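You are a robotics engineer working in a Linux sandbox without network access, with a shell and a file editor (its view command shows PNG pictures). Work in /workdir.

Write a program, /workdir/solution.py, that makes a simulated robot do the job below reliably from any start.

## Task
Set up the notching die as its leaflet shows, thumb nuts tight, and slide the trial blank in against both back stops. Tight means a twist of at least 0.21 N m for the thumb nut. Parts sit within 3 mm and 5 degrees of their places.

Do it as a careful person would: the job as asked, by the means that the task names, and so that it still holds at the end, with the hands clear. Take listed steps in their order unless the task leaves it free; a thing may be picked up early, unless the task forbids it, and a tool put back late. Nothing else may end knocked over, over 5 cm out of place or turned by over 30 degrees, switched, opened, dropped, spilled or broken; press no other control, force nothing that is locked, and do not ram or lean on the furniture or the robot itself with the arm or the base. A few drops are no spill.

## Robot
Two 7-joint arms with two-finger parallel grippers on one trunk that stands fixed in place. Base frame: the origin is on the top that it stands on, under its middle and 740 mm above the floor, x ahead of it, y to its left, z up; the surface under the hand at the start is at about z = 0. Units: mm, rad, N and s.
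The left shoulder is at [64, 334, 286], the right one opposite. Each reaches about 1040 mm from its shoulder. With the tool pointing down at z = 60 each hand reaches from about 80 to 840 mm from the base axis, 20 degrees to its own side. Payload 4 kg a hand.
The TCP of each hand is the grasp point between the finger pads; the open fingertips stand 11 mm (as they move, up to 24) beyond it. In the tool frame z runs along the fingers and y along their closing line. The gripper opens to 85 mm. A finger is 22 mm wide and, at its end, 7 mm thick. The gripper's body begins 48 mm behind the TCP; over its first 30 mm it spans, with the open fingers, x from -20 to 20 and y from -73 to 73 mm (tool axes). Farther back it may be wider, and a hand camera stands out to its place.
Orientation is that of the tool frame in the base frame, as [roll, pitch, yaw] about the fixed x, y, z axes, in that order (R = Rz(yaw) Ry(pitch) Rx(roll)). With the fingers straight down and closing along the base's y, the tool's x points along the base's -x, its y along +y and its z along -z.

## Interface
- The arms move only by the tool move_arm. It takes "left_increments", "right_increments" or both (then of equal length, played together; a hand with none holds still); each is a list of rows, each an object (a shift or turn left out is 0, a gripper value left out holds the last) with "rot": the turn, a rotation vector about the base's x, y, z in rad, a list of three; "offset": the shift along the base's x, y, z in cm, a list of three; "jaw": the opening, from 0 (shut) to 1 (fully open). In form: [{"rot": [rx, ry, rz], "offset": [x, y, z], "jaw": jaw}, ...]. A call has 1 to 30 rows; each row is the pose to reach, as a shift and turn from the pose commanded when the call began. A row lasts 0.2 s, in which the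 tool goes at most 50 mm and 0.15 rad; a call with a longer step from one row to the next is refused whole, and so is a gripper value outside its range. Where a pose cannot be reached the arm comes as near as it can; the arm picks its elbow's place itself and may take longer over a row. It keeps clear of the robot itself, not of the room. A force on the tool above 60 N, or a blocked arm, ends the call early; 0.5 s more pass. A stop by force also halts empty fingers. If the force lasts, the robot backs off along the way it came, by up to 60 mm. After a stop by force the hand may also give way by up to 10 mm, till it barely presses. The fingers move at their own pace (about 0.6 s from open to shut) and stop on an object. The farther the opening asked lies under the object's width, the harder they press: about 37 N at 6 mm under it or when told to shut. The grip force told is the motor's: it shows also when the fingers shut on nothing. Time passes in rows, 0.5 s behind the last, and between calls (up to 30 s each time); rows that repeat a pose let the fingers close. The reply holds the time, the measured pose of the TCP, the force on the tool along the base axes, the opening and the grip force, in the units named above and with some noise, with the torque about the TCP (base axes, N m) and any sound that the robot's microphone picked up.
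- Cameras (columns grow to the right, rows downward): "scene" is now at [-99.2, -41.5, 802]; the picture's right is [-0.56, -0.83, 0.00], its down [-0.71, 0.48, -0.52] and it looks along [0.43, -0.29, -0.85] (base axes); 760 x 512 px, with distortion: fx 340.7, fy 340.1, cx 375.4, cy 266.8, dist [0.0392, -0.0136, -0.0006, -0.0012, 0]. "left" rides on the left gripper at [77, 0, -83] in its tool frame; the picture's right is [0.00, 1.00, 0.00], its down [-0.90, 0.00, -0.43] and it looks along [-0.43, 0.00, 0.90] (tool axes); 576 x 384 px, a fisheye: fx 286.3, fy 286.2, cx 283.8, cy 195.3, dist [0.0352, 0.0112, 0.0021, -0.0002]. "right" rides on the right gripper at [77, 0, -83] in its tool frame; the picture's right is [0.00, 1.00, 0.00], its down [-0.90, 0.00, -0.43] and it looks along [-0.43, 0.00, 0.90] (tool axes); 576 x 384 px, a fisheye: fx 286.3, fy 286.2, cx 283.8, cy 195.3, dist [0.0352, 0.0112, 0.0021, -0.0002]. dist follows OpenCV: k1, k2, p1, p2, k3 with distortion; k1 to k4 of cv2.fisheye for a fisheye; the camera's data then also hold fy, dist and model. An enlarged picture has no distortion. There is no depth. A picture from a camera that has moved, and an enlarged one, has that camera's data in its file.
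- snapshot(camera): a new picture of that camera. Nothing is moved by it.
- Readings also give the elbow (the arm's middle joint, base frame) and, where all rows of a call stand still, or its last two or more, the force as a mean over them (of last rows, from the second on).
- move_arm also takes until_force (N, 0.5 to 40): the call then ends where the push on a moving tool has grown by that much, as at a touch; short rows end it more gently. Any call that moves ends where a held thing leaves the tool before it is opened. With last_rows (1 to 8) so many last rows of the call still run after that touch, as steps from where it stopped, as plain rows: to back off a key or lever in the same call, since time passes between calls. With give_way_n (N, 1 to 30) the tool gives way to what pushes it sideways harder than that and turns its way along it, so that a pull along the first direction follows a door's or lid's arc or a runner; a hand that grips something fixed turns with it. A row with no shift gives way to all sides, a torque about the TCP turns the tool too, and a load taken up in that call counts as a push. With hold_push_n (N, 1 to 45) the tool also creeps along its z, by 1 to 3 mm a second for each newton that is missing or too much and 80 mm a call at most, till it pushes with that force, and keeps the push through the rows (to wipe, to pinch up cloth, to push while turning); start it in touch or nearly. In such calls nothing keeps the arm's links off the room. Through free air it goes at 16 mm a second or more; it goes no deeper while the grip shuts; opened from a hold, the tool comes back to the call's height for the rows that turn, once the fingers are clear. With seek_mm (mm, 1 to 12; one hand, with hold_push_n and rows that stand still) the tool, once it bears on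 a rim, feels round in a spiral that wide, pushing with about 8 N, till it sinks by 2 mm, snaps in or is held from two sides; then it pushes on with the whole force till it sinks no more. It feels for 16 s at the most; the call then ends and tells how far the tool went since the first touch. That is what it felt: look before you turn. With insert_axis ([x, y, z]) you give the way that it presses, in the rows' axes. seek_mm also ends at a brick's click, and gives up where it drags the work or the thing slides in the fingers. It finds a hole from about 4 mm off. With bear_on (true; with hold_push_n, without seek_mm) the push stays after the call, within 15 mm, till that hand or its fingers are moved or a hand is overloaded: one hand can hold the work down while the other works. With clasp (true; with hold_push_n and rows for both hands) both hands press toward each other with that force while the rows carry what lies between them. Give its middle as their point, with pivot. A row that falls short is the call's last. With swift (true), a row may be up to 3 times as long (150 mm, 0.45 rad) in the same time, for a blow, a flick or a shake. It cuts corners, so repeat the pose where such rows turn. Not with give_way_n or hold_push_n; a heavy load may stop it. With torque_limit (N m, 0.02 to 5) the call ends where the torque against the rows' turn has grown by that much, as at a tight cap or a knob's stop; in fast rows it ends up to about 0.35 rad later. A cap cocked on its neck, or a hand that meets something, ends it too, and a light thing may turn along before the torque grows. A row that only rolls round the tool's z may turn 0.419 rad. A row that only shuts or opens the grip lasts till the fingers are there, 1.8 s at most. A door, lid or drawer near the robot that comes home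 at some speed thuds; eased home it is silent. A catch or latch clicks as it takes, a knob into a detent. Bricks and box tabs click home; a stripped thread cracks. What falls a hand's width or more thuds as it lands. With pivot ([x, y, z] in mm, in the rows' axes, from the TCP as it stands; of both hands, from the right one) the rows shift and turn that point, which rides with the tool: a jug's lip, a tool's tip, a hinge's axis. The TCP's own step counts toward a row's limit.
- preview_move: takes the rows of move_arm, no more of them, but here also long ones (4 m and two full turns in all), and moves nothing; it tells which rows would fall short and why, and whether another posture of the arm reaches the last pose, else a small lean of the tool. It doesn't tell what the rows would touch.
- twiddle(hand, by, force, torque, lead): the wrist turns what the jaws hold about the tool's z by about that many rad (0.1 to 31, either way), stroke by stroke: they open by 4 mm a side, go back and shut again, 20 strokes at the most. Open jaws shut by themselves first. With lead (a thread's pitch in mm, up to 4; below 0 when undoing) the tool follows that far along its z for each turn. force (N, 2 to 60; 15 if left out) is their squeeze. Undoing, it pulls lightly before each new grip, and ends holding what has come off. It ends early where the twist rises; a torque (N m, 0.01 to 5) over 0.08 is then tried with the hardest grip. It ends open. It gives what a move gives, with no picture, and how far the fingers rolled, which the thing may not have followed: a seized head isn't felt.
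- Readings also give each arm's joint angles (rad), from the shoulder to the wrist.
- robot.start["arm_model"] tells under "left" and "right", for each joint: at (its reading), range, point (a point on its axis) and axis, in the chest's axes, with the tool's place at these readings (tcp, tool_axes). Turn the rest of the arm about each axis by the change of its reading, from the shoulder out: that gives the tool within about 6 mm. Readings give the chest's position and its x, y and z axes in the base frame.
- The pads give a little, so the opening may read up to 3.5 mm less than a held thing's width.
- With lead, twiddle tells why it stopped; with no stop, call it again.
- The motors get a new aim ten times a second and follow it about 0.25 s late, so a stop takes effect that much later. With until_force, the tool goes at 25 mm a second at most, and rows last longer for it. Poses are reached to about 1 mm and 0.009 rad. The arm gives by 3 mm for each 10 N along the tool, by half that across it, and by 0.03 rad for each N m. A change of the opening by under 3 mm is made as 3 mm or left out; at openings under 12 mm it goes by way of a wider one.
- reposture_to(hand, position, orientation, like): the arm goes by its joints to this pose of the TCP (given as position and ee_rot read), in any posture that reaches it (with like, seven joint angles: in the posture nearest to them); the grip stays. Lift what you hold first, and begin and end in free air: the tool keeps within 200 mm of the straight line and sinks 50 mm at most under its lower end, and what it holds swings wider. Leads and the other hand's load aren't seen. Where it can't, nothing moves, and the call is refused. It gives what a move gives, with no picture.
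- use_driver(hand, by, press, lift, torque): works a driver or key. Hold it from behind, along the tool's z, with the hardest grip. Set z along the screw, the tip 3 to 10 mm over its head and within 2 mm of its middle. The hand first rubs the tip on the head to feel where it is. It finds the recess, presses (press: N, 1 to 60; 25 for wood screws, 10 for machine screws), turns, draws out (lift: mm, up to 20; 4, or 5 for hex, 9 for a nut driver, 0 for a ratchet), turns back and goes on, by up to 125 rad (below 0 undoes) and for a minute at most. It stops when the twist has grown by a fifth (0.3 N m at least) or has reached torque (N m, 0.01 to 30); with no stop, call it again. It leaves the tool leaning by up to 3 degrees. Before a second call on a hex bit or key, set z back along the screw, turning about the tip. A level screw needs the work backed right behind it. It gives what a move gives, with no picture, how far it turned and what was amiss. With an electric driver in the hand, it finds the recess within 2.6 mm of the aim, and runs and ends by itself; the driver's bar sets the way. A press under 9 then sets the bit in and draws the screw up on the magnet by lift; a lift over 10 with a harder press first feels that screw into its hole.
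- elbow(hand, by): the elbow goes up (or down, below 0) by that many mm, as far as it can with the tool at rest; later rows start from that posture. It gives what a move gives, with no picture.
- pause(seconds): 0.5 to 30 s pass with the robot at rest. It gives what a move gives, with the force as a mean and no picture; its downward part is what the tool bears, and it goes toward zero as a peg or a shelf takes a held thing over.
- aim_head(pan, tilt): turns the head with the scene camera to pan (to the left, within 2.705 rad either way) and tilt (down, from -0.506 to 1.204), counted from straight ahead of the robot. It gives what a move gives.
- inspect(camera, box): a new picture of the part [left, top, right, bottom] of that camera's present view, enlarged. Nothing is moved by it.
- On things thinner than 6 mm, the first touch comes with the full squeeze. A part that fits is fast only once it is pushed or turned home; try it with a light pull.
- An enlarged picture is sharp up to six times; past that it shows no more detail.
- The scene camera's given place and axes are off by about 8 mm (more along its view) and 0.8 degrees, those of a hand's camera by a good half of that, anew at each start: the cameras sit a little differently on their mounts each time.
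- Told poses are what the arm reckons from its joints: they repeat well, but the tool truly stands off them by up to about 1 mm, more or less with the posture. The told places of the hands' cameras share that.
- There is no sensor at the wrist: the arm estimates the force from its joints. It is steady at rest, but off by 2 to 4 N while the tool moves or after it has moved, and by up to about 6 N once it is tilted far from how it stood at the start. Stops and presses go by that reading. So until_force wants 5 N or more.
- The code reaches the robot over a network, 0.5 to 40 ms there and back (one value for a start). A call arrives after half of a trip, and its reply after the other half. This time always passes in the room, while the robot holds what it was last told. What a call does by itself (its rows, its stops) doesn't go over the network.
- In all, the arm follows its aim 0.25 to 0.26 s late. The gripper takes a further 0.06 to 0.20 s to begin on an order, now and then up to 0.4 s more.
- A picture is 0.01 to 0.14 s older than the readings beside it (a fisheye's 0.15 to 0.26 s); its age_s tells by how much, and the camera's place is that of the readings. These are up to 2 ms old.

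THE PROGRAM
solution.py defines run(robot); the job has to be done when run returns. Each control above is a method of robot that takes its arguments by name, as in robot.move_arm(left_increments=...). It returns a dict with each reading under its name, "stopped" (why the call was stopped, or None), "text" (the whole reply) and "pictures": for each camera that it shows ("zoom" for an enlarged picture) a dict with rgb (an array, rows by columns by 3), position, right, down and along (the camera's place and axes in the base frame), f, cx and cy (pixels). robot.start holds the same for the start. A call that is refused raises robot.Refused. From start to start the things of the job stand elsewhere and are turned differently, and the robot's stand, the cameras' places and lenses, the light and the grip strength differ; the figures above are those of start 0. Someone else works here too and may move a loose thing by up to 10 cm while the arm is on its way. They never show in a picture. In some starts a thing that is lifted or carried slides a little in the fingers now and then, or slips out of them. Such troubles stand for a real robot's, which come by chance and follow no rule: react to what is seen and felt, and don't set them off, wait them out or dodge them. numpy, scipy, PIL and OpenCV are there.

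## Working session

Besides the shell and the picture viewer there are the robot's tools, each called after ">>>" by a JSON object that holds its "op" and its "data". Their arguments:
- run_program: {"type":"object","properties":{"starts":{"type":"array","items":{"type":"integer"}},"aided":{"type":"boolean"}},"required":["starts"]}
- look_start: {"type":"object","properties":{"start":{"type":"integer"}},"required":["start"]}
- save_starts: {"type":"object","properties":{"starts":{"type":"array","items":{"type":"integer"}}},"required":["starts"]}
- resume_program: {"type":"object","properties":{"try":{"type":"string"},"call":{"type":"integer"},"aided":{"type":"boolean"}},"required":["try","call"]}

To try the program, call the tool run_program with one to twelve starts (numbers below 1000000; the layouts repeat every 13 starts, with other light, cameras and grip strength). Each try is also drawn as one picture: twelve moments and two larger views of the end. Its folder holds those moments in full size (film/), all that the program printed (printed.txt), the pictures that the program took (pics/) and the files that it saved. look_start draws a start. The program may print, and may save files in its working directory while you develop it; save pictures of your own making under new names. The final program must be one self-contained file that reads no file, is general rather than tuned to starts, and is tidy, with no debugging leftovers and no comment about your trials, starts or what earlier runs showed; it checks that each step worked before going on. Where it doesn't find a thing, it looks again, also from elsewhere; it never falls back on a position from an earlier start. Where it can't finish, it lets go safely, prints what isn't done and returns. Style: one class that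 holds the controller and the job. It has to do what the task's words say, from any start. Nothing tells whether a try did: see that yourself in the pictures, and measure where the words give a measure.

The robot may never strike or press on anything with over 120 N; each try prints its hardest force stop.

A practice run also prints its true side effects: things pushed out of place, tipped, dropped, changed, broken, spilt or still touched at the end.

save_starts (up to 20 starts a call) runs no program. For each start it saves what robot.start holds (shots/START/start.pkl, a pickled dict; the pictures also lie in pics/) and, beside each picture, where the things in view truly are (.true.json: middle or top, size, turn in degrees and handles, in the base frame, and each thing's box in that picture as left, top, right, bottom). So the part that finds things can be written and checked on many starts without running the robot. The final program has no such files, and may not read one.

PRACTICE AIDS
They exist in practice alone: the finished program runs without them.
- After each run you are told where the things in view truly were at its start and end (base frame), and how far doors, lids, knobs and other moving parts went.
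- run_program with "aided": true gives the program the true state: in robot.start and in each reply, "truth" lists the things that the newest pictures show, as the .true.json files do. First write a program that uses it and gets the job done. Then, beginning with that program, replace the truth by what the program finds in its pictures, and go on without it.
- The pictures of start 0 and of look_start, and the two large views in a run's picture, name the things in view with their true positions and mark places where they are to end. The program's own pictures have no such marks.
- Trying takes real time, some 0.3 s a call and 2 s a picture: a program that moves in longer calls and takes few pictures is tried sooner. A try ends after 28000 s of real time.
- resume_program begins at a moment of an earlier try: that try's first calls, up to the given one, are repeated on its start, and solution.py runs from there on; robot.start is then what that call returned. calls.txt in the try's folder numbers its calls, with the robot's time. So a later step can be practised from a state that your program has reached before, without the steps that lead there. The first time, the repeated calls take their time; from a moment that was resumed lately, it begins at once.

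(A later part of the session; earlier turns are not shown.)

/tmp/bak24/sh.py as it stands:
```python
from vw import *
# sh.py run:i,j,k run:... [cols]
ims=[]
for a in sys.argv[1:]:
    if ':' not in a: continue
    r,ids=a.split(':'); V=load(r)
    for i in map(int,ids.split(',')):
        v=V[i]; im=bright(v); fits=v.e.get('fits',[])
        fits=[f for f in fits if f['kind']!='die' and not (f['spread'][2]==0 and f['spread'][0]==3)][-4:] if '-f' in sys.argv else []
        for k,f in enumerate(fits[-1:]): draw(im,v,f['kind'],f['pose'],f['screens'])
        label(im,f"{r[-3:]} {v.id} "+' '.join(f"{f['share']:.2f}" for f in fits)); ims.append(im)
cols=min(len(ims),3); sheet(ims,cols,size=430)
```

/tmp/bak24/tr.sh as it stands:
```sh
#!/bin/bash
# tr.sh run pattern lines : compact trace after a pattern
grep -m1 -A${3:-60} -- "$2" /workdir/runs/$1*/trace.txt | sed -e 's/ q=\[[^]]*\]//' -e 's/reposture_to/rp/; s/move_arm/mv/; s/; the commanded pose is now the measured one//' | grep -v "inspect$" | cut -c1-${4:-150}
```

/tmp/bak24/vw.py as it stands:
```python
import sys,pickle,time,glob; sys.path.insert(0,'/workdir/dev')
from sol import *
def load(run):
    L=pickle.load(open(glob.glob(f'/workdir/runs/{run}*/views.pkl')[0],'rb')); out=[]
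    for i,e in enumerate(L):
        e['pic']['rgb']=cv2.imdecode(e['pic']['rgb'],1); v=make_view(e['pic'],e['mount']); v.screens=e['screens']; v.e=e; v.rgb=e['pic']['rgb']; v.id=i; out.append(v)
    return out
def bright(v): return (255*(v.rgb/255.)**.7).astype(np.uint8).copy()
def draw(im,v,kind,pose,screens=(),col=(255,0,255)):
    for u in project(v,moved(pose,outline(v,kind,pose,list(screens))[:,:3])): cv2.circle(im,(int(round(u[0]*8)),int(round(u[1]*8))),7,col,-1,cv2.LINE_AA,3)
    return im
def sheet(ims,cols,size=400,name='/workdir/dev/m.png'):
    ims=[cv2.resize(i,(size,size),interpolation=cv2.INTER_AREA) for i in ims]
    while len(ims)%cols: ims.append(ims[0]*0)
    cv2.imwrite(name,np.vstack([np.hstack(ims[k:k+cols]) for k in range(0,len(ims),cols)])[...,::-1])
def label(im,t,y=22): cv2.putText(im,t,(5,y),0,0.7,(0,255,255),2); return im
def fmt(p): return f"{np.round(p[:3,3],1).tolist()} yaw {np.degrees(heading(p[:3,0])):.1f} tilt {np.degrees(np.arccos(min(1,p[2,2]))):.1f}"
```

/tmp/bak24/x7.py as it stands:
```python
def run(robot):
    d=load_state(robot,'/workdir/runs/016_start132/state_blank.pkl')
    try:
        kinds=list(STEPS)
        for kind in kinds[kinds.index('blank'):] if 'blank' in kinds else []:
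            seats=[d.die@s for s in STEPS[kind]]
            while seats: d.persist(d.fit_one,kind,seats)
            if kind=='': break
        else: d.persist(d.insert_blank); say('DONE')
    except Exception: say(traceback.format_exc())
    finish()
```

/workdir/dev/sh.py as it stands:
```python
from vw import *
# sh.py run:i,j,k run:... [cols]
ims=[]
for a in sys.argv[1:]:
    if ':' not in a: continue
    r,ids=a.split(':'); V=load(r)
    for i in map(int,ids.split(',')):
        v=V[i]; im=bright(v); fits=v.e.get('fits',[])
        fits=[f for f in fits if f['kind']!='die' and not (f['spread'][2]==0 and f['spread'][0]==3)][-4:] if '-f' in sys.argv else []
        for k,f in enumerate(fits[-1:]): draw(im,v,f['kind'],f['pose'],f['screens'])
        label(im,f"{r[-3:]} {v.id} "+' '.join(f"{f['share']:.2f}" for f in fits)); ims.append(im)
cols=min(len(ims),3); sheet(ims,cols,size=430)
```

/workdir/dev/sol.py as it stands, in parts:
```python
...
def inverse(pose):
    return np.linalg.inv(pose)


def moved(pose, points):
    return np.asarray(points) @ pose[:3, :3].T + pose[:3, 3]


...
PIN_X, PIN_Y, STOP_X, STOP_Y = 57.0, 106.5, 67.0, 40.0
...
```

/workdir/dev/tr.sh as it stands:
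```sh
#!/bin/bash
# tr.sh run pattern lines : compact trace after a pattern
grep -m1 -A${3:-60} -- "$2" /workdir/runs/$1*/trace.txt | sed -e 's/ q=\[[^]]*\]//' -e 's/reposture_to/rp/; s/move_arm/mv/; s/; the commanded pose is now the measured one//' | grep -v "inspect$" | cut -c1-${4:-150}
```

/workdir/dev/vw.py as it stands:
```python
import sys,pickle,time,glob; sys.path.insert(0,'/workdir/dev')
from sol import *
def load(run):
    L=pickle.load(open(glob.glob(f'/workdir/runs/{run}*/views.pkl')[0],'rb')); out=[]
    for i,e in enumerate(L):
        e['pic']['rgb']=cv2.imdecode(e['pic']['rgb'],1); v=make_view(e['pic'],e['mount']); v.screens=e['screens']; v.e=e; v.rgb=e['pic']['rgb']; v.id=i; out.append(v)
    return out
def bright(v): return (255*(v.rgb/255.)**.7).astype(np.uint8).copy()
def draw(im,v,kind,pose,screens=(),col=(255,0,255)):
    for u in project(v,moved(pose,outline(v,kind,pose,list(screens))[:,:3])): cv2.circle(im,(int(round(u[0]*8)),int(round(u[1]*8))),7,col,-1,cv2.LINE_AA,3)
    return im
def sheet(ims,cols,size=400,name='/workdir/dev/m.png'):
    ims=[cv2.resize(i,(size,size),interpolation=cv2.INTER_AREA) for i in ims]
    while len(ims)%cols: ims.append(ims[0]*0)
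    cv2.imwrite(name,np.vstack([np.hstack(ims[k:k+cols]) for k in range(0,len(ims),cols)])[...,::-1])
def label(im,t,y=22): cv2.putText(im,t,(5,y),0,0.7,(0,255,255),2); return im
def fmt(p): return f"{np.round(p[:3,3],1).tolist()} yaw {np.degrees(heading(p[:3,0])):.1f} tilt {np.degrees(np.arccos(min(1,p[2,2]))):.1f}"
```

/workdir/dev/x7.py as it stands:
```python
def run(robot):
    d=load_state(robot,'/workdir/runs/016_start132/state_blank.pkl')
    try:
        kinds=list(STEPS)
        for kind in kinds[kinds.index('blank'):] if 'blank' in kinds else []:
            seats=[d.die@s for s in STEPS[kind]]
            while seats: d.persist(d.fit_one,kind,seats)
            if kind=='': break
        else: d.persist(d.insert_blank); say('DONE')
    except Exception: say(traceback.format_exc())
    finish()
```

>>> {"op": "run_program", "data": {"starts": [211,217,219,216,215,208,213,212]}}

```text
start 211: the program ran to its end; ended at 1518 s after 527 calls; force stops 0; side effects: none; picture: runs/026_start211/film.png
truly, at the start (base frame, mm): die insert middle [121.0, -219.0, 7.0], turned -142.0 degrees; die insert middle [152.0, -376.0, 7.0], turned -33.0 degrees; die insert middle [116.0, -483.0, 7.0], turned 138.0 degrees; die insert middle [64.0, -762.0, 7.0], turned 167.0 degrees; back stop middle [283.0, -820.0, 15.0], turned -77.0 degrees; side gauge middle [538.0, -235.0, 4.0], turned 155.0 degrees; stripper bar middle [407.0, -340.0, 5.0], turned 162.0 degrees; back stop middle [284.0, -873.0, 15.0], turned -78.0 degrees; side gauge middle [432.0, -746.0, 4.0], turned -168.0 degrees; stripper bar middle [353.0, -843.0, 5.0], turned -1.0 degrees; trial blank middle [276.0, -300.0, 40.0], turned -75.0 degrees; thumb nut middle [189.0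, -742.0, 8.0], turned 58.0 degrees; thumb nut middle [135.0, -824.0, 8.0], turned 120.0 degrees; clamping leaflet middle [547.0, 170.0, 133.0], turned -90.0 degrees; hairpin strap middle [389.0, -95.0, 6.0], turned -90.0 degrees; stop holder middle [241.0, -915.0, 9.0], turned -90.0 degrees
truly, at the end (base frame, mm): die insert middle [339.0, -675.0, 57.0], turned -90.0 degrees; die insert middle [225.0, -675.0, 57.0], turned -90.0 degrees; die insert middle [224.0, -485.0, 57.0], turned 90.0 degrees; die insert middle [338.0, -485.0, 57.0], turned 90.0 degrees; back stop middle [349.0, -540.0, 66.0], turned 164.0 degrees; side gauge middle [282.0, -686.0, 68.0], turned 90.0 degrees; stripper bar middle [282.0, -483.0, 77.0], turned 90.0 degrees; back stop middle [349.0, -620.0, 66.0], turned -108.0 degrees; side gauge middle [282.0, -473.0, 68.0], turned -90.0 degrees; stripper bar middle [281.0, -676.0, 77.0], turned -90.0 degrees; trial blank middle [282.0, -580.0, 65.0], turned -90.0 degrees; thumb nut middle [281.0, -686.0, 89.0], turned 86.0 degrees; thumb nut middle [281.0, -473.0, 89.0], turned -8.0 degrees; piercing die middle [206.0, 445.0, 15.0], turned -90.0 degrees
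The die is set up and the blank is in.

start 217: the program ran to its end; ended at 1300 s after 457 calls; force stops 0; side effects: none; picture: runs/026_start217/film.png
truly, at the start (base frame, mm): die insert middle [175.0, 347.0, 7.0], turned 125.0 degrees; die insert middle [130.0, 503.0, 7.0], turned 114.0 degrees; die insert middle [124.0, 151.0, 7.0], turned 97.0 degrees; die insert middle [208.0, -249.0, 7.0], turned 133.0 degrees; back stop middle [192.0, -91.0, 15.0], turned -151.0 degrees; side gauge middle [551.0, 563.0, 4.0], turned 162.0 degrees; stripper bar middle [453.0, 443.0, 5.0], turned 15.0 degrees; back stop middle [410.0, -262.0, 15.0], turned 51.0 degrees; side gauge middle [489.0, 174.0, 4.0], turned 10.0 degrees; stripper bar middle [434.0, -103.0, 5.0], turned 14.0 degrees; trial blank middle [327.0, 454.0, 40.0], turned -100.0 degrees; thumb nut middle [153.0, 31.0, 8.0], turned -158.0 degrees; thumb nut middle [304.0, -58.0, 8.0], turned 88.0 degrees; stop holder middle [291.0, -165.0, 9.0], turned -90.0 degrees; die leaflet middle [630.0, 170.0, 133.0], turned -90.0 degrees; blank stand middle [342.0, 452.0, 20.0], turned -100.0 degrees
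truly, at the end (base frame, mm): die insert middle [274.0, 75.0, 57.0], turned -90.0 degrees; die insert middle [388.0, 265.0, 57.0], turned 90.0 degrees; die insert middle [274.0, 265.0, 57.0], turned 90.0 degrees; die insert middle [388.0, 75.0, 57.0], turned -90.0 degrees; back stop middle [399.0, 130.0, 66.0], turned 121.0 degrees; side gauge middle [331.0, 276.0, 68.0], turned 90.0 degrees; stripper bar middle [332.0, 73.0, 77.0], turned -90.0 degrees; back stop middle [399.0, 210.0, 66.0], turned 78.0 degrees; side gauge middle [331.0, 64.0, 68.0], turned 90.0 degrees; stripper bar middle [331.0, 267.0, 77.0], turned 90.0 degrees; trial blank middle [332.0, 170.0, 65.0], turned -90.0 degrees; thumb nut middle [331.0, 277.0, 89.0], turned -159.0 degrees; thumb nut middle [331.0, 63.0, 89.0], turned 27.0 degrees; folded work shirt middle [250.0, -602.0, 29.0], turned -89.0 degrees; clamp nut middle [236.0, 685.0, 9.0], turned 90.0 degrees; clamp nut middle [236.0, 625.0, 9.0], turned 90.0 degrees
The die is set up and the blank is in.

start 219: the program ran to its end; ended at 1645 s after 560 calls; force stops 0; side effects: none; picture: runs/026_start219/film.png
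truly, at the start (base frame, mm): die insert middle [460.0, -267.0, 7.0], turned 138.0 degrees; die insert middle [232.0, -48.0, 7.0], turned -6.0 degrees; die insert middle [216.0, -355.0, 7.0], turned -134.0 degrees; die insert middle [195.0, -646.0, 7.0], turned 43.0 degrees; back stop middle [225.0, -777.0, 20.0], turned -59.0 degrees; side gauge middle [598.0, -141.0, 4.0], turned 54.0 degrees; stripper bar middle [362.0, -142.0, 5.0], turned -3.0 degrees; back stop middle [316.0, -873.0, 15.0], turned 104.0 degrees; side gauge middle [421.0, -814.0, 4.0], turned 6.0 degrees; stripper bar middle [448.0, -475.0, 5.0], turned 17.0 degrees; trial blank middle [223.0, -192.0, 40.0], turned -126.0 degrees; thumb nut middle [357.0, -707.0, 8.0], turned 104.0 degrees; thumb nut middle [421.0, -600.0, 8.0], turned 101.0 degrees; hairpin strap middle [439.0, 55.0, 6.0], turned -90.0 degrees; hairpin strap middle [371.0, 55.0, 6.0], turned -90.0 degrees; clamp washer middle [301.0, 28.0, 15.0], turned -90.0 degrees
truly, at the end (base frame, mm): die insert middle [274.0, -525.0, 57.0], turned -89.0 degrees; die insert middle [274.0, -335.0, 57.0], turned 91.0 degrees; die insert middle [388.0, -335.0, 57.0], turned 90.0 degrees; die insert middle [388.0, -525.0, 57.0], turned -90.0 degrees; back stop middle [399.0, -390.0, 66.0], turned 58.0 degrees; side gauge middle [331.0, -324.0, 68.0], turned -90.0 degrees; stripper bar middle [331.0, -527.0, 77.0], turned -90.0 degrees; back stop middle [399.0, -470.0, 66.0], turned 134.0 degrees; side gauge middle [331.0, -537.0, 68.0], turned 90.0 degrees; stripper bar middle [331.0, -334.0, 77.0], turned 90.0 degrees; trial blank middle [332.0, -430.0, 65.0], turned -90.0 degrees; thumb nut middle [331.0, -537.0, 89.0], turned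 -48.0 degrees; thumb nut middle [331.0, -323.0, 89.0], turned 129.0 degrees; piercing die middle [256.0, 595.0, 15.0], turned -90.0 degrees; stop holder middle [237.0, -796.0, 9.0], turned -59.0 degrees
Trying again, since the stripper slipped.
Trying again, since the stripper slipped.
The die is set up and the blank is in.

start 216: the program ran to its end; ended at 1928 s after 645 calls; force stops 0; side effects: none; picture: runs/026_start216/film.png
truly, at the start (base frame, mm): die insert middle [171.0, 232.0, 7.0], turned 2.0 degrees; die insert middle [300.0, 370.0, 7.0], turned 166.0 degrees; die insert middle [108.0, -3.0, 7.0], turned 158.0 degrees; die insert middle [378.0, -282.0, 7.0], turned 57.0 degrees; back stop middle [278.0, -54.0, 7.0], turned -64.0 degrees; side gauge middle [441.0, 174.0, 4.0], turned -16.0 degrees; stripper bar middle [181.0, 457.0, 5.0], turned -148.0 degrees; back stop middle [330.0, -147.0, 15.0], turned 53.0 degrees; side gauge middle [105.0, -176.0, 4.0], turned 108.0 degrees; stripper bar middle [426.0, -149.0, 5.0], turned 58.0 degrees; trial blank middle [394.0, 456.0, 40.0], turned -73.0 degrees; thumb nut middle [203.0, 165.0, 8.0], turned 77.0 degrees; thumb nut middle [199.0, 80.0, 8.0], turned 30.0 degrees; blank stand middle [408.0, 460.0, 20.0], turned -73.0 degrees; die leaflet middle [630.0, 170.0, 133.0], turned -90.0 degrees; stop holder middle [250.0, -104.0, 9.0], turned -63.0 degrees
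truly, at the end (base frame, mm): die insert middle [274.0, 265.0, 57.0], turned 90.0 degrees; die insert middle [388.0, 75.0, 57.0], turned -90.0 degrees; die insert middle [274.0, 75.0, 57.0], turned -90.0 degrees; die insert middle [388.0, 265.0, 57.0], turned 90.0 degrees; back stop middle [395.0, 213.0, 73.0], turned -48.0 degrees; side gauge middle [331.0, 276.0, 68.0], turned -90.0 degrees; stripper bar middle [331.0, 74.0, 77.0], turned -90.0 degrees; back stop middle [399.0, 130.0, 66.0], turned -6.0 degrees; side gauge middle [331.0, 63.0, 68.0], turned -90.0 degrees; stripper bar middle [331.0, 266.0, 77.0], turned 90.0 degrees; trial blank middle [332.0, 170.0, 65.0], turned -91.0 degrees; thumb nut middle [331.0, 63.0, 89.0], turned 113.0 degrees; thumb nut middle [331.0, 277.0, 89.0], turned -2.0 degrees; folded work shirt middle [250.0, -602.0, 29.0], turned -89.0 degrees; clamp nut middle [236.0, 685.0, 9.0], turned 90.0 degrees; clamp nut middle [236.0, 625.0, 9.0], turned 90.0 degrees
Trying again, since the stop does not sit on its seat.
The die is set up and the blank is in.

start 215: the program ran to its end; ended at 1461 s after 534 calls; force stops 0; side effects: none; picture: runs/026_start215/film.png
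truly, at the start (base frame, mm): die insert middle [218.0, -514.0, 7.0], turned 58.0 degrees; die insert middle [48.0, -441.0, 7.0], turned -150.0 degrees; die insert middle [195.0, -627.0, 7.0], turned 74.0 degrees; die insert middle [149.0, -454.0, 7.0], turned 43.0 degrees; back stop middle [223.0, -787.0, 7.0], turned 97.0 degrees; side gauge middle [438.0, -156.0, 4.0], turned 81.0 degrees; stripper bar middle [534.0, -252.0, 5.0], turned 111.0 degrees; back stop middle [79.0, -822.0, 15.0], turned -4.0 degrees; side gauge middle [379.0, -969.0, 4.0], turned -158.0 degrees; stripper bar middle [459.0, -622.0, 5.0], turned -166.0 degrees; trial blank middle [250.0, -241.0, 40.0], turned -64.0 degrees; thumb nut middle [442.0, -746.0, 8.0], turned 52.0 degrees; thumb nut middle [242.0, -717.0, 8.0], turned -126.0 degrees; hairpin strap middle [439.0, -45.0, 6.0], turned -90.0 degrees; hairpin strap middle [371.0, -45.0, 6.0], turned -90.0 degrees; clamp washer middle [301.0, -72.0, 15.0], turned -90.0 degrees
truly, at the end (base frame, mm): die insert middle [388.0, -435.0, 57.0], turned 90.0 degrees; die insert middle [388.0, -625.0, 57.0], turned -90.0 degrees; die insert middle [274.0, -625.0, 57.0], turned -90.0 degrees; die insert middle [274.0, -435.0, 57.0], turned 90.0 degrees; back stop middle [399.0, -570.0, 66.0], turned -173.0 degrees; side gauge middle [331.0, -423.0, 68.0], turned 90.0 degrees; stripper bar middle [332.0, -433.0, 77.0], turned 90.0 degrees; back stop middle [399.0, -490.0, 66.0], turned 114.0 degrees; side gauge middle [331.0, -636.0, 68.0], turned 90.0 degrees; stripper bar middle [331.0, -627.0, 77.0], turned -90.0 degrees; trial blank middle [332.0, -530.0, 65.0], turned -90.0 degrees; thumb nut middle [331.0, -637.0, 89.0],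 turned 108.0 degrees; thumb nut middle [331.0, -423.0, 89.0], turned 83.0 degrees; stop holder middle [272.0, -824.0, 9.0], turned -85.0 degrees; piercing die middle [256.0, 495.0, 15.0], turned -90.0 degrees
Trying again, since the insert slipped.
Trying again, since the stop slipped.
Trying again, since the gauge slipped.
The die is set up and the blank is in.

start 208: the program ran to its end; ended at 1298 s after 447 calls; force stops 0; side effects: none; picture: runs/026_start208/film.png
truly, at the start (base frame, mm): die insert middle [57.0, -241.0, 7.0], turned -126.0 degrees; die insert middle [145.0, -406.0, 7.0], turned 179.0 degrees; die insert middle [198.0, -974.0, 7.0], turned 176.0 degrees; die insert middle [438.0, -870.0, 7.0], turned -43.0 degrees; back stop middle [286.0, -801.0, 15.0], turned 131.0 degrees; side gauge middle [554.0, -100.0, 4.0], turned 147.0 degrees; stripper bar middle [520.0, -261.0, 5.0], turned -90.0 degrees; back stop middle [468.0, -963.0, 15.0], turned -60.0 degrees; side gauge middle [160.0, -742.0, 4.0], turned -83.0 degrees; stripper bar middle [351.0, -764.0, 5.0], turned 0.0 degrees; trial blank middle [322.0, -246.0, 40.0], turned -115.0 degrees; thumb nut middle [170.0, -623.0, 8.0], turned 99.0 degrees; thumb nut middle [453.0, -697.0, 8.0], turned -48.0 degrees; hairpin strap middle [439.0, -45.0, 6.0], turned -90.0 degrees; hairpin strap middle [371.0, -45.0, 6.0], turned -90.0 degrees; stop holder middle [291.0, -865.0, 9.0], turned -90.0 degrees
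truly, at the end (base frame, mm): die insert middle [389.0, -625.0, 57.0], turned -90.0 degrees; die insert middle [389.0, -435.0, 57.0], turned 90.0 degrees; die insert middle [274.0, -435.0, 57.0], turned 90.0 degrees; die insert middle [274.0, -625.0, 57.0], turned -90.0 degrees; back stop middle [399.0, -490.0, 66.0], turned 10.0 degrees; side gauge middle [332.0, -636.0, 68.0], turned -90.0 degrees; stripper bar middle [332.0, -434.0, 77.0], turned 90.0 degrees; back stop middle [399.0, -570.0, 66.0], turned -33.0 degrees; side gauge middle [332.0, -423.0, 68.0], turned -90.0 degrees; stripper bar middle [332.0, -627.0, 77.0], turned -90.0 degrees; trial blank middle [332.0, -530.0, 65.0], turned 90.0 degrees; thumb nut middle [331.0, -636.0, 89.0], turned 46.0 degrees; thumb nut middle [331.0, -423.0, 89.0], turned 76.0 degrees; piercing die middle [256.0, 495.0, 15.0], turned -90.0 degrees
The die is set up and the blank is in.

start 213: the program ran to its end; ended at 1052 s after 501 calls; force stops 0; side effects: none; picture: runs/026_start213/film.png
truly, at the start (base frame, mm): die insert middle [214.0, -504.0, 7.0], turned 0.0 degrees; die insert middle [403.0, -148.0, 7.0], turned 4.0 degrees; die insert middle [194.0, -429.0, 7.0], turned -161.0 degrees; die insert middle [186.0, -639.0, 7.0], turned 142.0 degrees; back stop middle [212.0, -742.0, 15.0], turned -39.0 degrees; side gauge middle [635.0, -250.0, 4.0], turned 36.0 degrees; stripper bar middle [197.0, -306.0, 5.0], turned 92.0 degrees; back stop middle [104.0, -900.0, 15.0], turned -130.0 degrees; side gauge middle [461.0, -870.0, 4.0], turned -105.0 degrees; stripper bar middle [73.0, -753.0, 5.0], turned 69.0 degrees; trial blank middle [340.0, -252.0, 40.0], turned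 -95.0 degrees; thumb nut middle [272.0, -704.0, 8.0], turned 75.0 degrees; thumb nut middle [256.0, -767.0, 8.0], turned 71.0 degrees; hairpin strap middle [439.0, -45.0, 6.0], turned -90.0 degrees; hairpin strap middle [371.0, -45.0, 6.0], turned -90.0 degrees; clamp washer middle [301.0, -72.0, 15.0], turned -90.0 degrees
truly, at the end (base frame, mm): die insert middle [274.0, -625.0, 57.0], turned -90.0 degrees; die insert middle [388.0, -434.0, 105.0], turned 89.0 degrees; die insert middle [388.0, -625.0, 57.0], turned -89.0 degrees; die insert middle [377.0, -437.0, 74.0], turned -163.0 degrees; back stop middle [212.0, -742.0, 15.0], turned -39.0 degrees; side gauge middle [635.0, -250.0, 4.0], turned 36.0 degrees; stripper bar middle [197.0, -306.0, 5.0], turned 92.0 degrees; back stop middle [104.0, -900.0, 15.0], turned -130.0 degrees; side gauge middle [461.0, -870.0, 4.0], turned -105.0 degrees; stripper bar middle [73.0, -753.0, 5.0], turned 69.0 degrees; trial blank middle [340.0, -252.0, 40.0], turned -95.0 degrees; thumb nut middle [272.0, -704.0, 8.0], turned 75.0 degrees; thumb nut middle [256.0, -767.0, 8.0], turned 71.0 degrees; piercing die middle [256.0, 495.0, 15.0], turned -90.0 degrees
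Trying again, since the insert slipped.
Trying again, since the insert was not gripped.
Trying again, since the right hand did not get through: it fell short.
Trying again, since the right hand did not get through: it fell short.
Trying again, since the right hand did not get through: it fell short.
Trying again, since the right hand did not get through: it fell short.
Trying again, since the insert slipped.
Trying again, since the right hand did not get through: it fell short.
Trying again, since the right hand did not get through: it fell short.
Trying again, since the right hand did not get through: it fell short.
Trying again, since the right hand did not get through: it fell short.
Trying again, since the insert slipped.
Trying again, since the right hand did not get through: it fell short.
Trying again, since the right hand did not get through: it fell short.
Trying again, since the right hand did not get through: it fell short.
Trying again, since the right hand did not get through: it fell short.
Stopped, since the right hand did not get through: it fell short. Not done: setting the inserts, setting the stops, setting the gauges, setting the strippers, setting the nuts, tightening the nuts, sliding the blank in.

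start 212: the program ran to its end; ended at 1607 s after 567 calls; force stops 0; side effects: none; picture: runs/026_start212/film.png
truly, at the start (base frame, mm): die insert middle [232.0, 566.0, 7.0], turned 68.0 degrees; die insert middle [158.0, 300.0, 7.0], turned 177.0 degrees; die insert middle [199.0, 362.0, 7.0], turned -22.0 degrees; die insert middle [187.0, -96.0, 7.0], turned 82.0 degrees; back stop middle [243.0, 21.0, 15.0], turned -31.0 degrees; side gauge middle [617.0, 503.0, 4.0], turned 170.0 degrees; stripper bar middle [450.0, 360.0, 5.0], turned -146.0 degrees; back stop middle [236.0, -205.0, 15.0], turned 24.0 degrees; side gauge middle [105.0, 40.0, 4.0], turned -179.0 degrees; stripper bar middle [389.0, -93.0, 5.0], turned -155.0 degrees; trial blank middle [289.0, 446.0, 40.0], turned -101.0 degrees; thumb nut middle [231.0, 123.0, 8.0], turned -6.0 degrees; thumb nut middle [194.0, -6.0, 8.0], turned 37.0 degrees; blank stand middle [303.0, 443.0, 20.0], turned -101.0 degrees; die leaflet middle [629.0, 182.0, 133.0], turned -89.0 degrees; stop holder middle [291.0, -165.0, 9.0], turned -90.0 degrees
truly, at the end (base frame, mm): die insert middle [274.0, 75.0, 57.0], turned -90.0 degrees; die insert middle [388.0, 266.0, 57.0], turned 90.0 degrees; die insert middle [388.0, 75.0, 57.0], turned -90.0 degrees; die insert middle [274.0, 265.0, 57.0], turned 90.0 degrees; back stop middle [399.0, 210.0, 66.0], turned -34.0 degrees; side gauge middle [331.0, 276.0, 68.0], turned 90.0 degrees; stripper bar middle [331.0, 266.0, 77.0], turned 90.0 degrees; back stop middle [399.0, 131.0, 66.0], turned 53.0 degrees; side gauge middle [331.0, 64.0, 68.0], turned 90.0 degrees; stripper bar middle [331.0, 73.0, 77.0], turned -90.0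 degrees; trial blank middle [332.0, 170.0, 65.0], turned -90.0 degrees; thumb nut middle [331.0, 64.0, 89.0], turned -128.0 degrees; thumb nut middle [331.0, 277.0, 89.0], turned -54.0 degrees; folded work shirt middle [250.0, -602.0, 29.0], turned -89.0 degrees; clamp nut middle [236.0, 685.0, 9.0], turned 90.0 degrees; clamp nut middle [236.0, 625.0, 9.0], turned 90.0 degrees
The die is set up and the blank is in.
```

```bash
cd /workdir/dev && ./tr.sh 026_start216 "STATE state_stop" 260 250 | grep -v " rp \| mv " | sed -e 's/stopped in row/STOP/; s/the commanded pose.*//' | head -75
```

```text
STATE state_stop after call 149
>> find stop 
<< find [([265.0, -60.0, 7.0], 0.97), ([330.0, -148.0, 0.0], 0.96)]
>> pick stop [330.0, -147.9, 0.0] yaw 0.0 tilt 0.0 left cost 0.34 tilt 0
  view 38 left eye [ 399. -104.  230.]
  view 39 left eye [ 398. -105.  165.]
<< pick True
>> put 
  view 40 left eye [470.  91. 229.]
  view 41 left eye [471.  91. 194.]
  view 42 left eye [472.  90. 219.]
>> seated stop [397.0, 129.9, 51.6] yaw -60.1 tilt 0.3  
<< seated (True, '[67.1, -40.0, 50.7] yaw -60.0 tilt 0.2')
>> find stop 
<< find [([265.0, -61.0, 7.0], 0.98)]
>> pick stop [264.8, -61.3, 7.0] yaw 26.0 tilt 90.0 left cost 4.59 tilt 40
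  view 43 left eye [336. -31. 227.]
  view 44 left eye [298. -47. 177.]
<< pick True
>> put 
  view 45 left eye [469.  94. 128.]
  view 46 left eye [468.  94.  95.]
  view 47 left eye [468.  93.  96.]
  view 48 left eye [470.  93.  96.]
  view 49 left eye [470.  93.  97.]
  view 50 left eye [468.  93.  98.]
  view 51 left eye [465.  99. 131.]
>> seated stop [393.2, 214.0, 55.5] yaw 120.4 tilt 2.2  
<< seated (False, '[66.3, 39.9, 52.1] yaw 120.0 tilt 0.2')
<< FAIL put the stop does not sit on its seat
>> recover
#203 pause
  view 52 left eye [444. 185. 248.]
>> seated stop [397.9, 208.9, 51.5] yaw 0.0 tilt 0.0  
<< seated (True, '[66.0, 41.3, 52.5] yaw -0.0 tilt 0.4')
STATE state_gauge after call 207
>> find gauge 
<< find [([441.0, 173.0, 0.0], 1.0), ([104.0, -178.0, 0.0], 1.0)]
>> pick gauge [104.2, -178.1, 0.0] yaw 18.3 tilt 0.0 left cost 0.34 tilt 0
  view 53 left eye [  28. -206.  213.]
  view 54 left eye [  28. -205.  146.]
<< pick True
>> put 
  view 55 left eye [412.  67. 247.]
  view 56 left eye [413.  65. 212.]
  view 57 left eye [411.  66. 212.]
  view 58 left eye [412.  67. 237.]
>> seated gauge [330.9, 62.6, 63.6] yaw -179.8 tilt 0.2  
<< seated (True, '[0.1, -106.8, 62.9] yaw -179.8 tilt 0.4')
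>> find gauge 
<< find [([441.0, 173.0, 0.0], 1.0)]
>> bring_out gauge [440.6, 173.5, 0.0] yaw 74.1 tilt 0.0
  view 59 left eye [384. 137. 250.]
  view 60 left eye [444. 259. 246.]
>> find gauge 
<< find [([441.0, 174.0, 0.0], 1.0)]
>> bring_out gauge [441.1, 174.0, 0.0] yaw 74.4 tilt 0.0
>> drag gauge [441.1, 174.0, 0.0] yaw 74.4 tilt 0.0 
  view 61 right eye [384. 235. 218.]
  view 62 right eye [427. 174. 218.]
>> find gauge 
<< find [([486.0, 126.0, 0.0], 0.87)]
>> pick gauge [485.9, 125.5, 0.0] yaw 73.4 tilt 0.0 right cost 8.28 tilt 28
  view 63 right eye [473.  84. 236.]
  view 64 right eye [481. 113. 178.]
<< pick True
>> put 
  view 65 right eye [326. 277. 279.]
  view 66 right eye [327. 276. 246.]
  view 67 right eye [327. 277. 269.]
>> seated gauge [332.5, 275.9, 63.7] yaw 0.0 tilt 0.4  
<< seated (True, '[0.7, 106.0, 63.7] yaw 0.2 tilt 0.2')
STATE state_stripper after call 274
>> find stripper 
<< find [([426.0, -150.0, 0.0], 1.0), ([182.0, 457.0, 0.0], 0.99)]
```

```bash
cd /workdir/dev && ./tr.sh 026_start216 "view 44 " 36 250 | grep " mv " | sed -e 's/stopped in row/STOP/; s/the commanded pose.*//; s/(left hand): the force.*//'; python3 sh.py 026_start216:44,46,50,51,52,59 -f
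```

```text
#176 t=352.8 mv l n=1 p=[295.6, -46.6, 48.3] F=[1.6, -2.7, -0.5] o=31.6   
#177 t=354.7 mv l n=7 p=[295.5, -46.2, 28.0] F=[-0.1, -1.0, 1.0] o=31.6   
#178 t=355.6 mv l n=1 p=[295.5, -46.3, 28.2] F=[0.2, -2.6, 0.9] o=13.6   
#179 t=357.4 mv l n=6 p=[296.0, -45.4, 48.2] F=[0.3, -1.9, 0.3] o=13.6   
#180 t=358.7 mv l n=4 p=[345.8, -21.5, 114.2] F=[0.3, -1.5, 0.0] o=13.6   
#183 t=369.2 mv l n=2 p=[409.3, 191.6, 153.1] F=[1.7, -1.5, -1.4] o=13.6   
#184 t=370.3 mv l n=3 p=[409.4, 191.2, 138.7] F=[1.4, -1.8, -0.2] o=13.6   
#186 t=371.9 mv l n=4 p=[408.9, 191.5, 104.4] F=[1.3, -0.6, -1.2] o=13.6   
#188 t=373.2 mv l n=3 p=[408.9, 190.5, 104.6] F=[1.1, -0.9, -0.4] o=13.6   
#190 t=375.4 mv l n=8 p=[409.2, 191.1, 98.0] F=[1.1, -1.3, -1.2] o=13.6 STOP 7 
#191 t=376.3 mv l n=2 p=[408.4, 190.9, 109.1] F=[1.9, -1.1, -1.9] o=13.6   
#192 t=377.4 mv l n=3 p=[409.9, 190.0, 104.4] F=[1.6, -0.7, -1.3] o=13.6   
#194 t=378.8 mv l n=3 p=[409.9, 190.9, 103.7] F=[2.1, -0.6, -0.8] o=13.6   
#196 t=380.1 mv l n=3 p=[408.8, 190.7, 104.6] F=[1.9, -1.1, -0.8] o=13.6   
#198 t=382.5 mv l n=8 p=[409.3, 190.6, 93.6] F=[-0.5, -1.3, 10.6] o=13.9   
#199 t=396.7 mv l n=3 p=[404.3, 196.2, 89.8] F=[2.7, -1.6, 0.1] o=13.9 STOP 3 (left hand): it sank and bears again, or is held from two sides  
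#200 t=397.6 mv l n=1 p=[404.2, 196.2, 89.7] F=[1.9, -1.7, -1.2] o=22.9   
#201 t=399.1 mv l n=5 p=[404.5, 196.2, 133.5] F=[1.8, -2.1, -1.4] o=22.9   
```

View /workdir/dev/m.png

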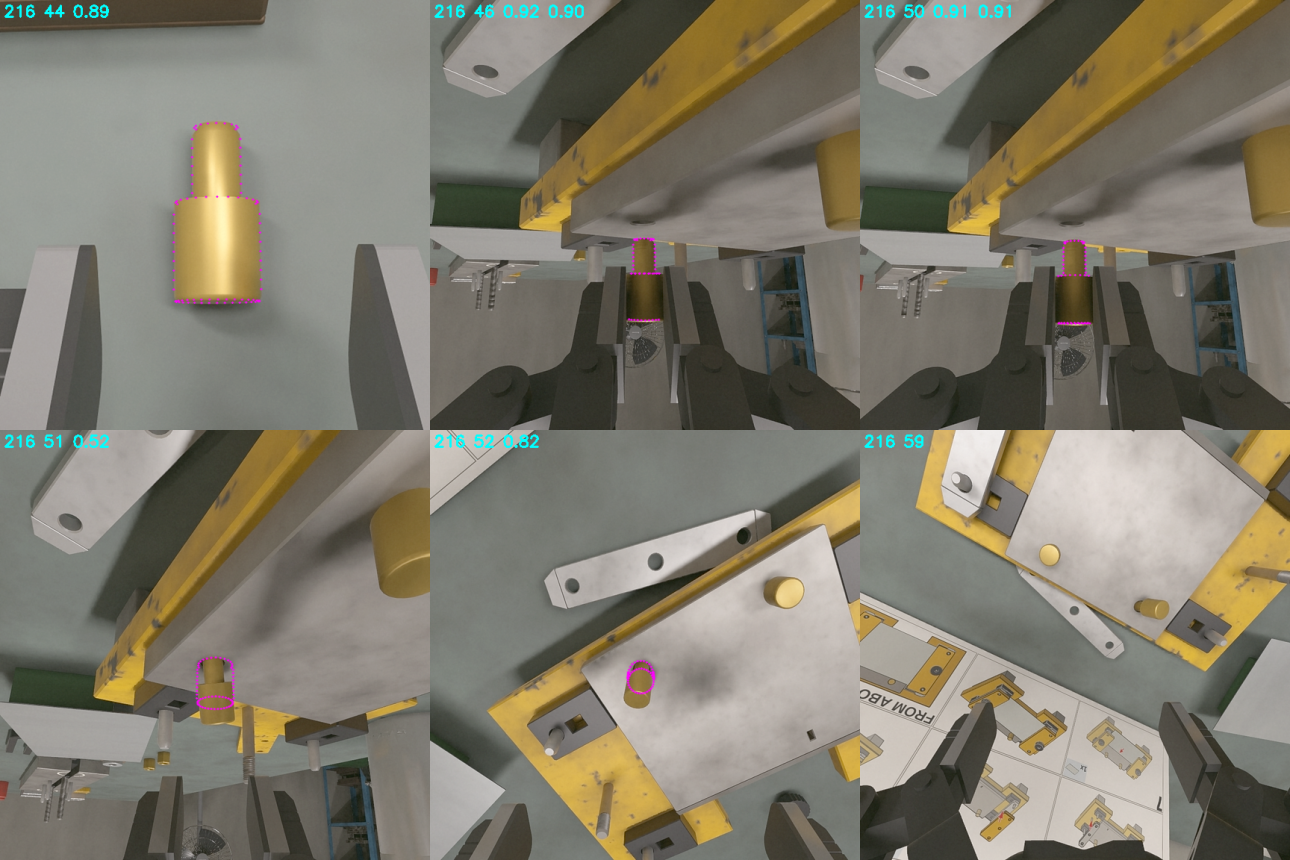

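```bash
cd /workdir/dev && cat > t56.py <<'E'
from vw import *
import re
for run in [r.split('/')[-1] for r in sorted(glob.glob('/workdir/runs/02[456]_*'))]:
    L=pickle.load(open(f'/workdir/runs/{run}/views.pkl','rb')); first=None
    for i,e in enumerate(L):
        if e['load'] and e['load'][0]=='stop':
            tool=e['tool']; F=[f for f in e.get('fits',[]) if f['kind']=='stop']; D=[f for f in e.get('fits',[]) if f['kind']=='die']
            if not F or not D: continue
            if first is None: first=e['load'][1]; out=[]; tilt=np.degrees(np.arccos(-tool[2,2]))
            f=F[0]; tip=lambda p:(inverse(tool)@p)[:3,3]
            d=f['pose'][:3,3]-(tool@inverse(first))[:3,3]
            h=tool[:3,0].copy(); h[2]=0; h/=np.linalg.norm(h); s=np.cross(Z,h)
            c=np.array([STOP_X,0,64]); dd=moved(D[0]['pose'],c)-moved(e['die'],c)
            out.append(f"[{d@h:.1f} {d@s:.1f} {d[2]:.1f}|{dd@h:.1f} {dd@s:.1f}]")
        elif first is not None:
            if tilt>20 or run.startswith('026'): print(run[-3:],e['camera'][0],f"{tilt:.0f}",' '.join(out[:4]))
            first=None
E
python3 t56.py
```

```text
189 r 50 [-1.4 -0.5 -0.5|-0.8 -0.3] [-2.2 -0.6 -0.6|-1.1 -0.2] [-2.7 -0.7 -0.6|-1.2 -0.3] [-3.0 -0.8 -0.5|-0.8 -0.0]
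190 l 50 [-1.3 -0.1 -0.7|0.2 -0.1] [-2.1 -0.1 -0.8|0.2 0.1] [-2.6 -0.2 -0.8|0.0 -0.2] [-2.8 -0.1 -0.9|0.0 -0.0]
203 r 50 [-0.7 -1.1 -0.9|0.1 -0.3] [-1.9 -1.5 -1.2|-0.0 -0.4] [-2.5 -1.5 -1.2|0.2 -0.4]
208 r 0 [0.1 -0.2 -0.4|-0.7 0.4] [0.2 -0.2 -0.7|-0.6 0.4]
208 r 15 [-0.3 -0.3 -0.0|-0.3 0.5] [-0.2 -0.3 -0.3|-0.2 0.2] [-0.3 -0.4 -0.7|-0.5 0.2]
211 r 0 [-0.4 0.0 -0.3|-0.5 -0.0] [-0.2 0.0 -0.4|-0.3 0.1]
211 r 0 [-0.8 -0.2 -0.5|-0.1 -0.1] [-0.9 -0.3 -1.0|-0.4 0.8] [-0.8 -0.2 -1.2|-0.1 0.1] [-1.1 -0.2 -1.6|-0.3 0.1]
212 r 15 [-0.5 0.1 -0.3|-0.9 1.1] [-0.2 0.1 -0.2|-0.8 1.0] [-0.1 0.2 -0.2|-0.9 1.1] [-0.1 0.2 -0.2|-0.9 0.9]
212 r 1 [-0.5 0.1 0.2|-0.9 0.7] [0.1 0.1 0.5|-1.0 0.6] [0.2 0.1 0.5|-1.0 0.8]
215 r 0 [0.8 -0.0 -1.2|-0.1 -0.4] [0.6 0.1 -1.6|-0.4 -0.5]
215 r 50 [-0.9 0.3 -0.7|-0.6 0.0] [-1.9 0.3 -0.6|-0.5 0.2] [-2.5 0.3 -0.6|-0.5 0.2]
216 l 0 [-0.4 -0.1 -0.1|-0.4 0.4] [-0.5 -0.1 -0.3|-0.6 0.5]
216 l 50 [-0.9 0.2 -0.5|-0.7 -0.2] [-1.4 0.1 -0.5|-0.4 -0.1] [-1.8 0.1 -0.6|-0.7 -0.5] [-1.9 -0.2 0.3|-0.6 -0.4]
217 l 0 [-0.3 0.3 -0.7|-0.4 -0.1] [-0.4 0.4 -1.2|-0.3 -0.3] [-0.8 0.4 -1.6|0.2 0.6]
217 l 0 [-0.6 0.1 -0.5|-0.4 -0.0] [-0.8 0.2 -1.0|-0.3 -0.0] [-1.2 0.2 -1.4|-0.3 -0.0]
219 r 1 [-0.6 0.1 -0.0|-0.3 0.2] [-0.4 0.2 -0.2|-0.2 0.1]
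219 r 0 [-0.8 0.0 -0.7|-0.0 0.0] [-1.0 0.0 -1.2|-0.3 0.1]
```

```bash
cd /workdir; ls; ls runs | tail -20; wc -l dev/p[0-9]*.py; cat dev/tr.sh; cat dev/rs.sh
```

```text
dev
pics
runs
shots
solution.py
start0
024_start187
024_start189
024_start190
024_start193
025_start196
025_start197
025_start198
025_start201
025_start203
025_start204
025_start206
025_start207
026_start208
026_start211
026_start212
026_start213
026_start215
026_start216
026_start217
026_start219
   372 dev/p1_geo.py
   188 dev/p2_vis.py
   201 dev/p2b_det.py
   227 dev/p2c_job.py
   940 dev/p3_cls.py
   419 dev/p4_blank.py
  2347 total
#!/bin/bash
# tr.sh run pattern lines : compact trace after a pattern
grep -m1 -A${3:-60} -- "$2" /workdir/runs/$1*/trace.txt | sed -e 's/ q=\[[^]]*\]//' -e 's/reposture_to/rp/; s/move_arm/mv/; s/; the commanded pose is now the measured one//' | grep -v "inspect$" | cut -c1-${4:-150}
#!/bin/bash
# rs.sh RUN STATE [extra.py]: build a solution that goes on from a saved state
cat > /workdir/dev/x7.py <<F
def run(robot):
    d=load_state(robot,'/workdir/runs/$1/state_$2.pkl')
    try:
        kinds=list(STEPS)
        for kind in kinds[kinds.index('$2'):] if '$2' in kinds else []:
            seats=[d.die@s for s in STEPS[kind]]
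            while seats: d.persist(d.fit_one,kind,seats)
            if kind=='$4': break
        else: d.persist(d.insert_blank); say('DONE')
    except Exception: say(traceback.format_exc())
    finish()
F
python3 /workdir/dev/build.py dbg.py x7.py $3; grep "STATE state_$2" /workdir/runs/$1/trace.txt | head -1
```

```bash
cd /workdir; cat runs/026_start213/printed.txt | cut -c1-200 | head -60; wc -l runs/026_start213/trace.txt
```

```text
Trying again, since the insert slipped.
Trying again, since the insert was not gripped.
Trying again, since the right hand did not get through: it fell short.
Trying again, since the right hand did not get through: it fell short.
Trying again, since the right hand did not get through: it fell short.
Trying again, since the right hand did not get through: it fell short.
Trying again, since the insert slipped.
Trying again, since the right hand did not get through: it fell short.
Trying again, since the right hand did not get through: it fell short.
Trying again, since the right hand did not get through: it fell short.
Trying again, since the right hand did not get through: it fell short.
Trying again, since the insert slipped.
Trying again, since the right hand did not get through: it fell short.
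Trying again, since the right hand did not get through: it fell short.
Trying again, since the right hand did not get through: it fell short.
Trying again, since the right hand did not get through: it fell short.
Stopped, since the right hand did not get through: it fell short. Not done: setting the inserts, setting the stops, setting the gauges, setting the strippers, setting the nuts, tightening the nuts, sl
747 runs/026_start213/trace.txt
```

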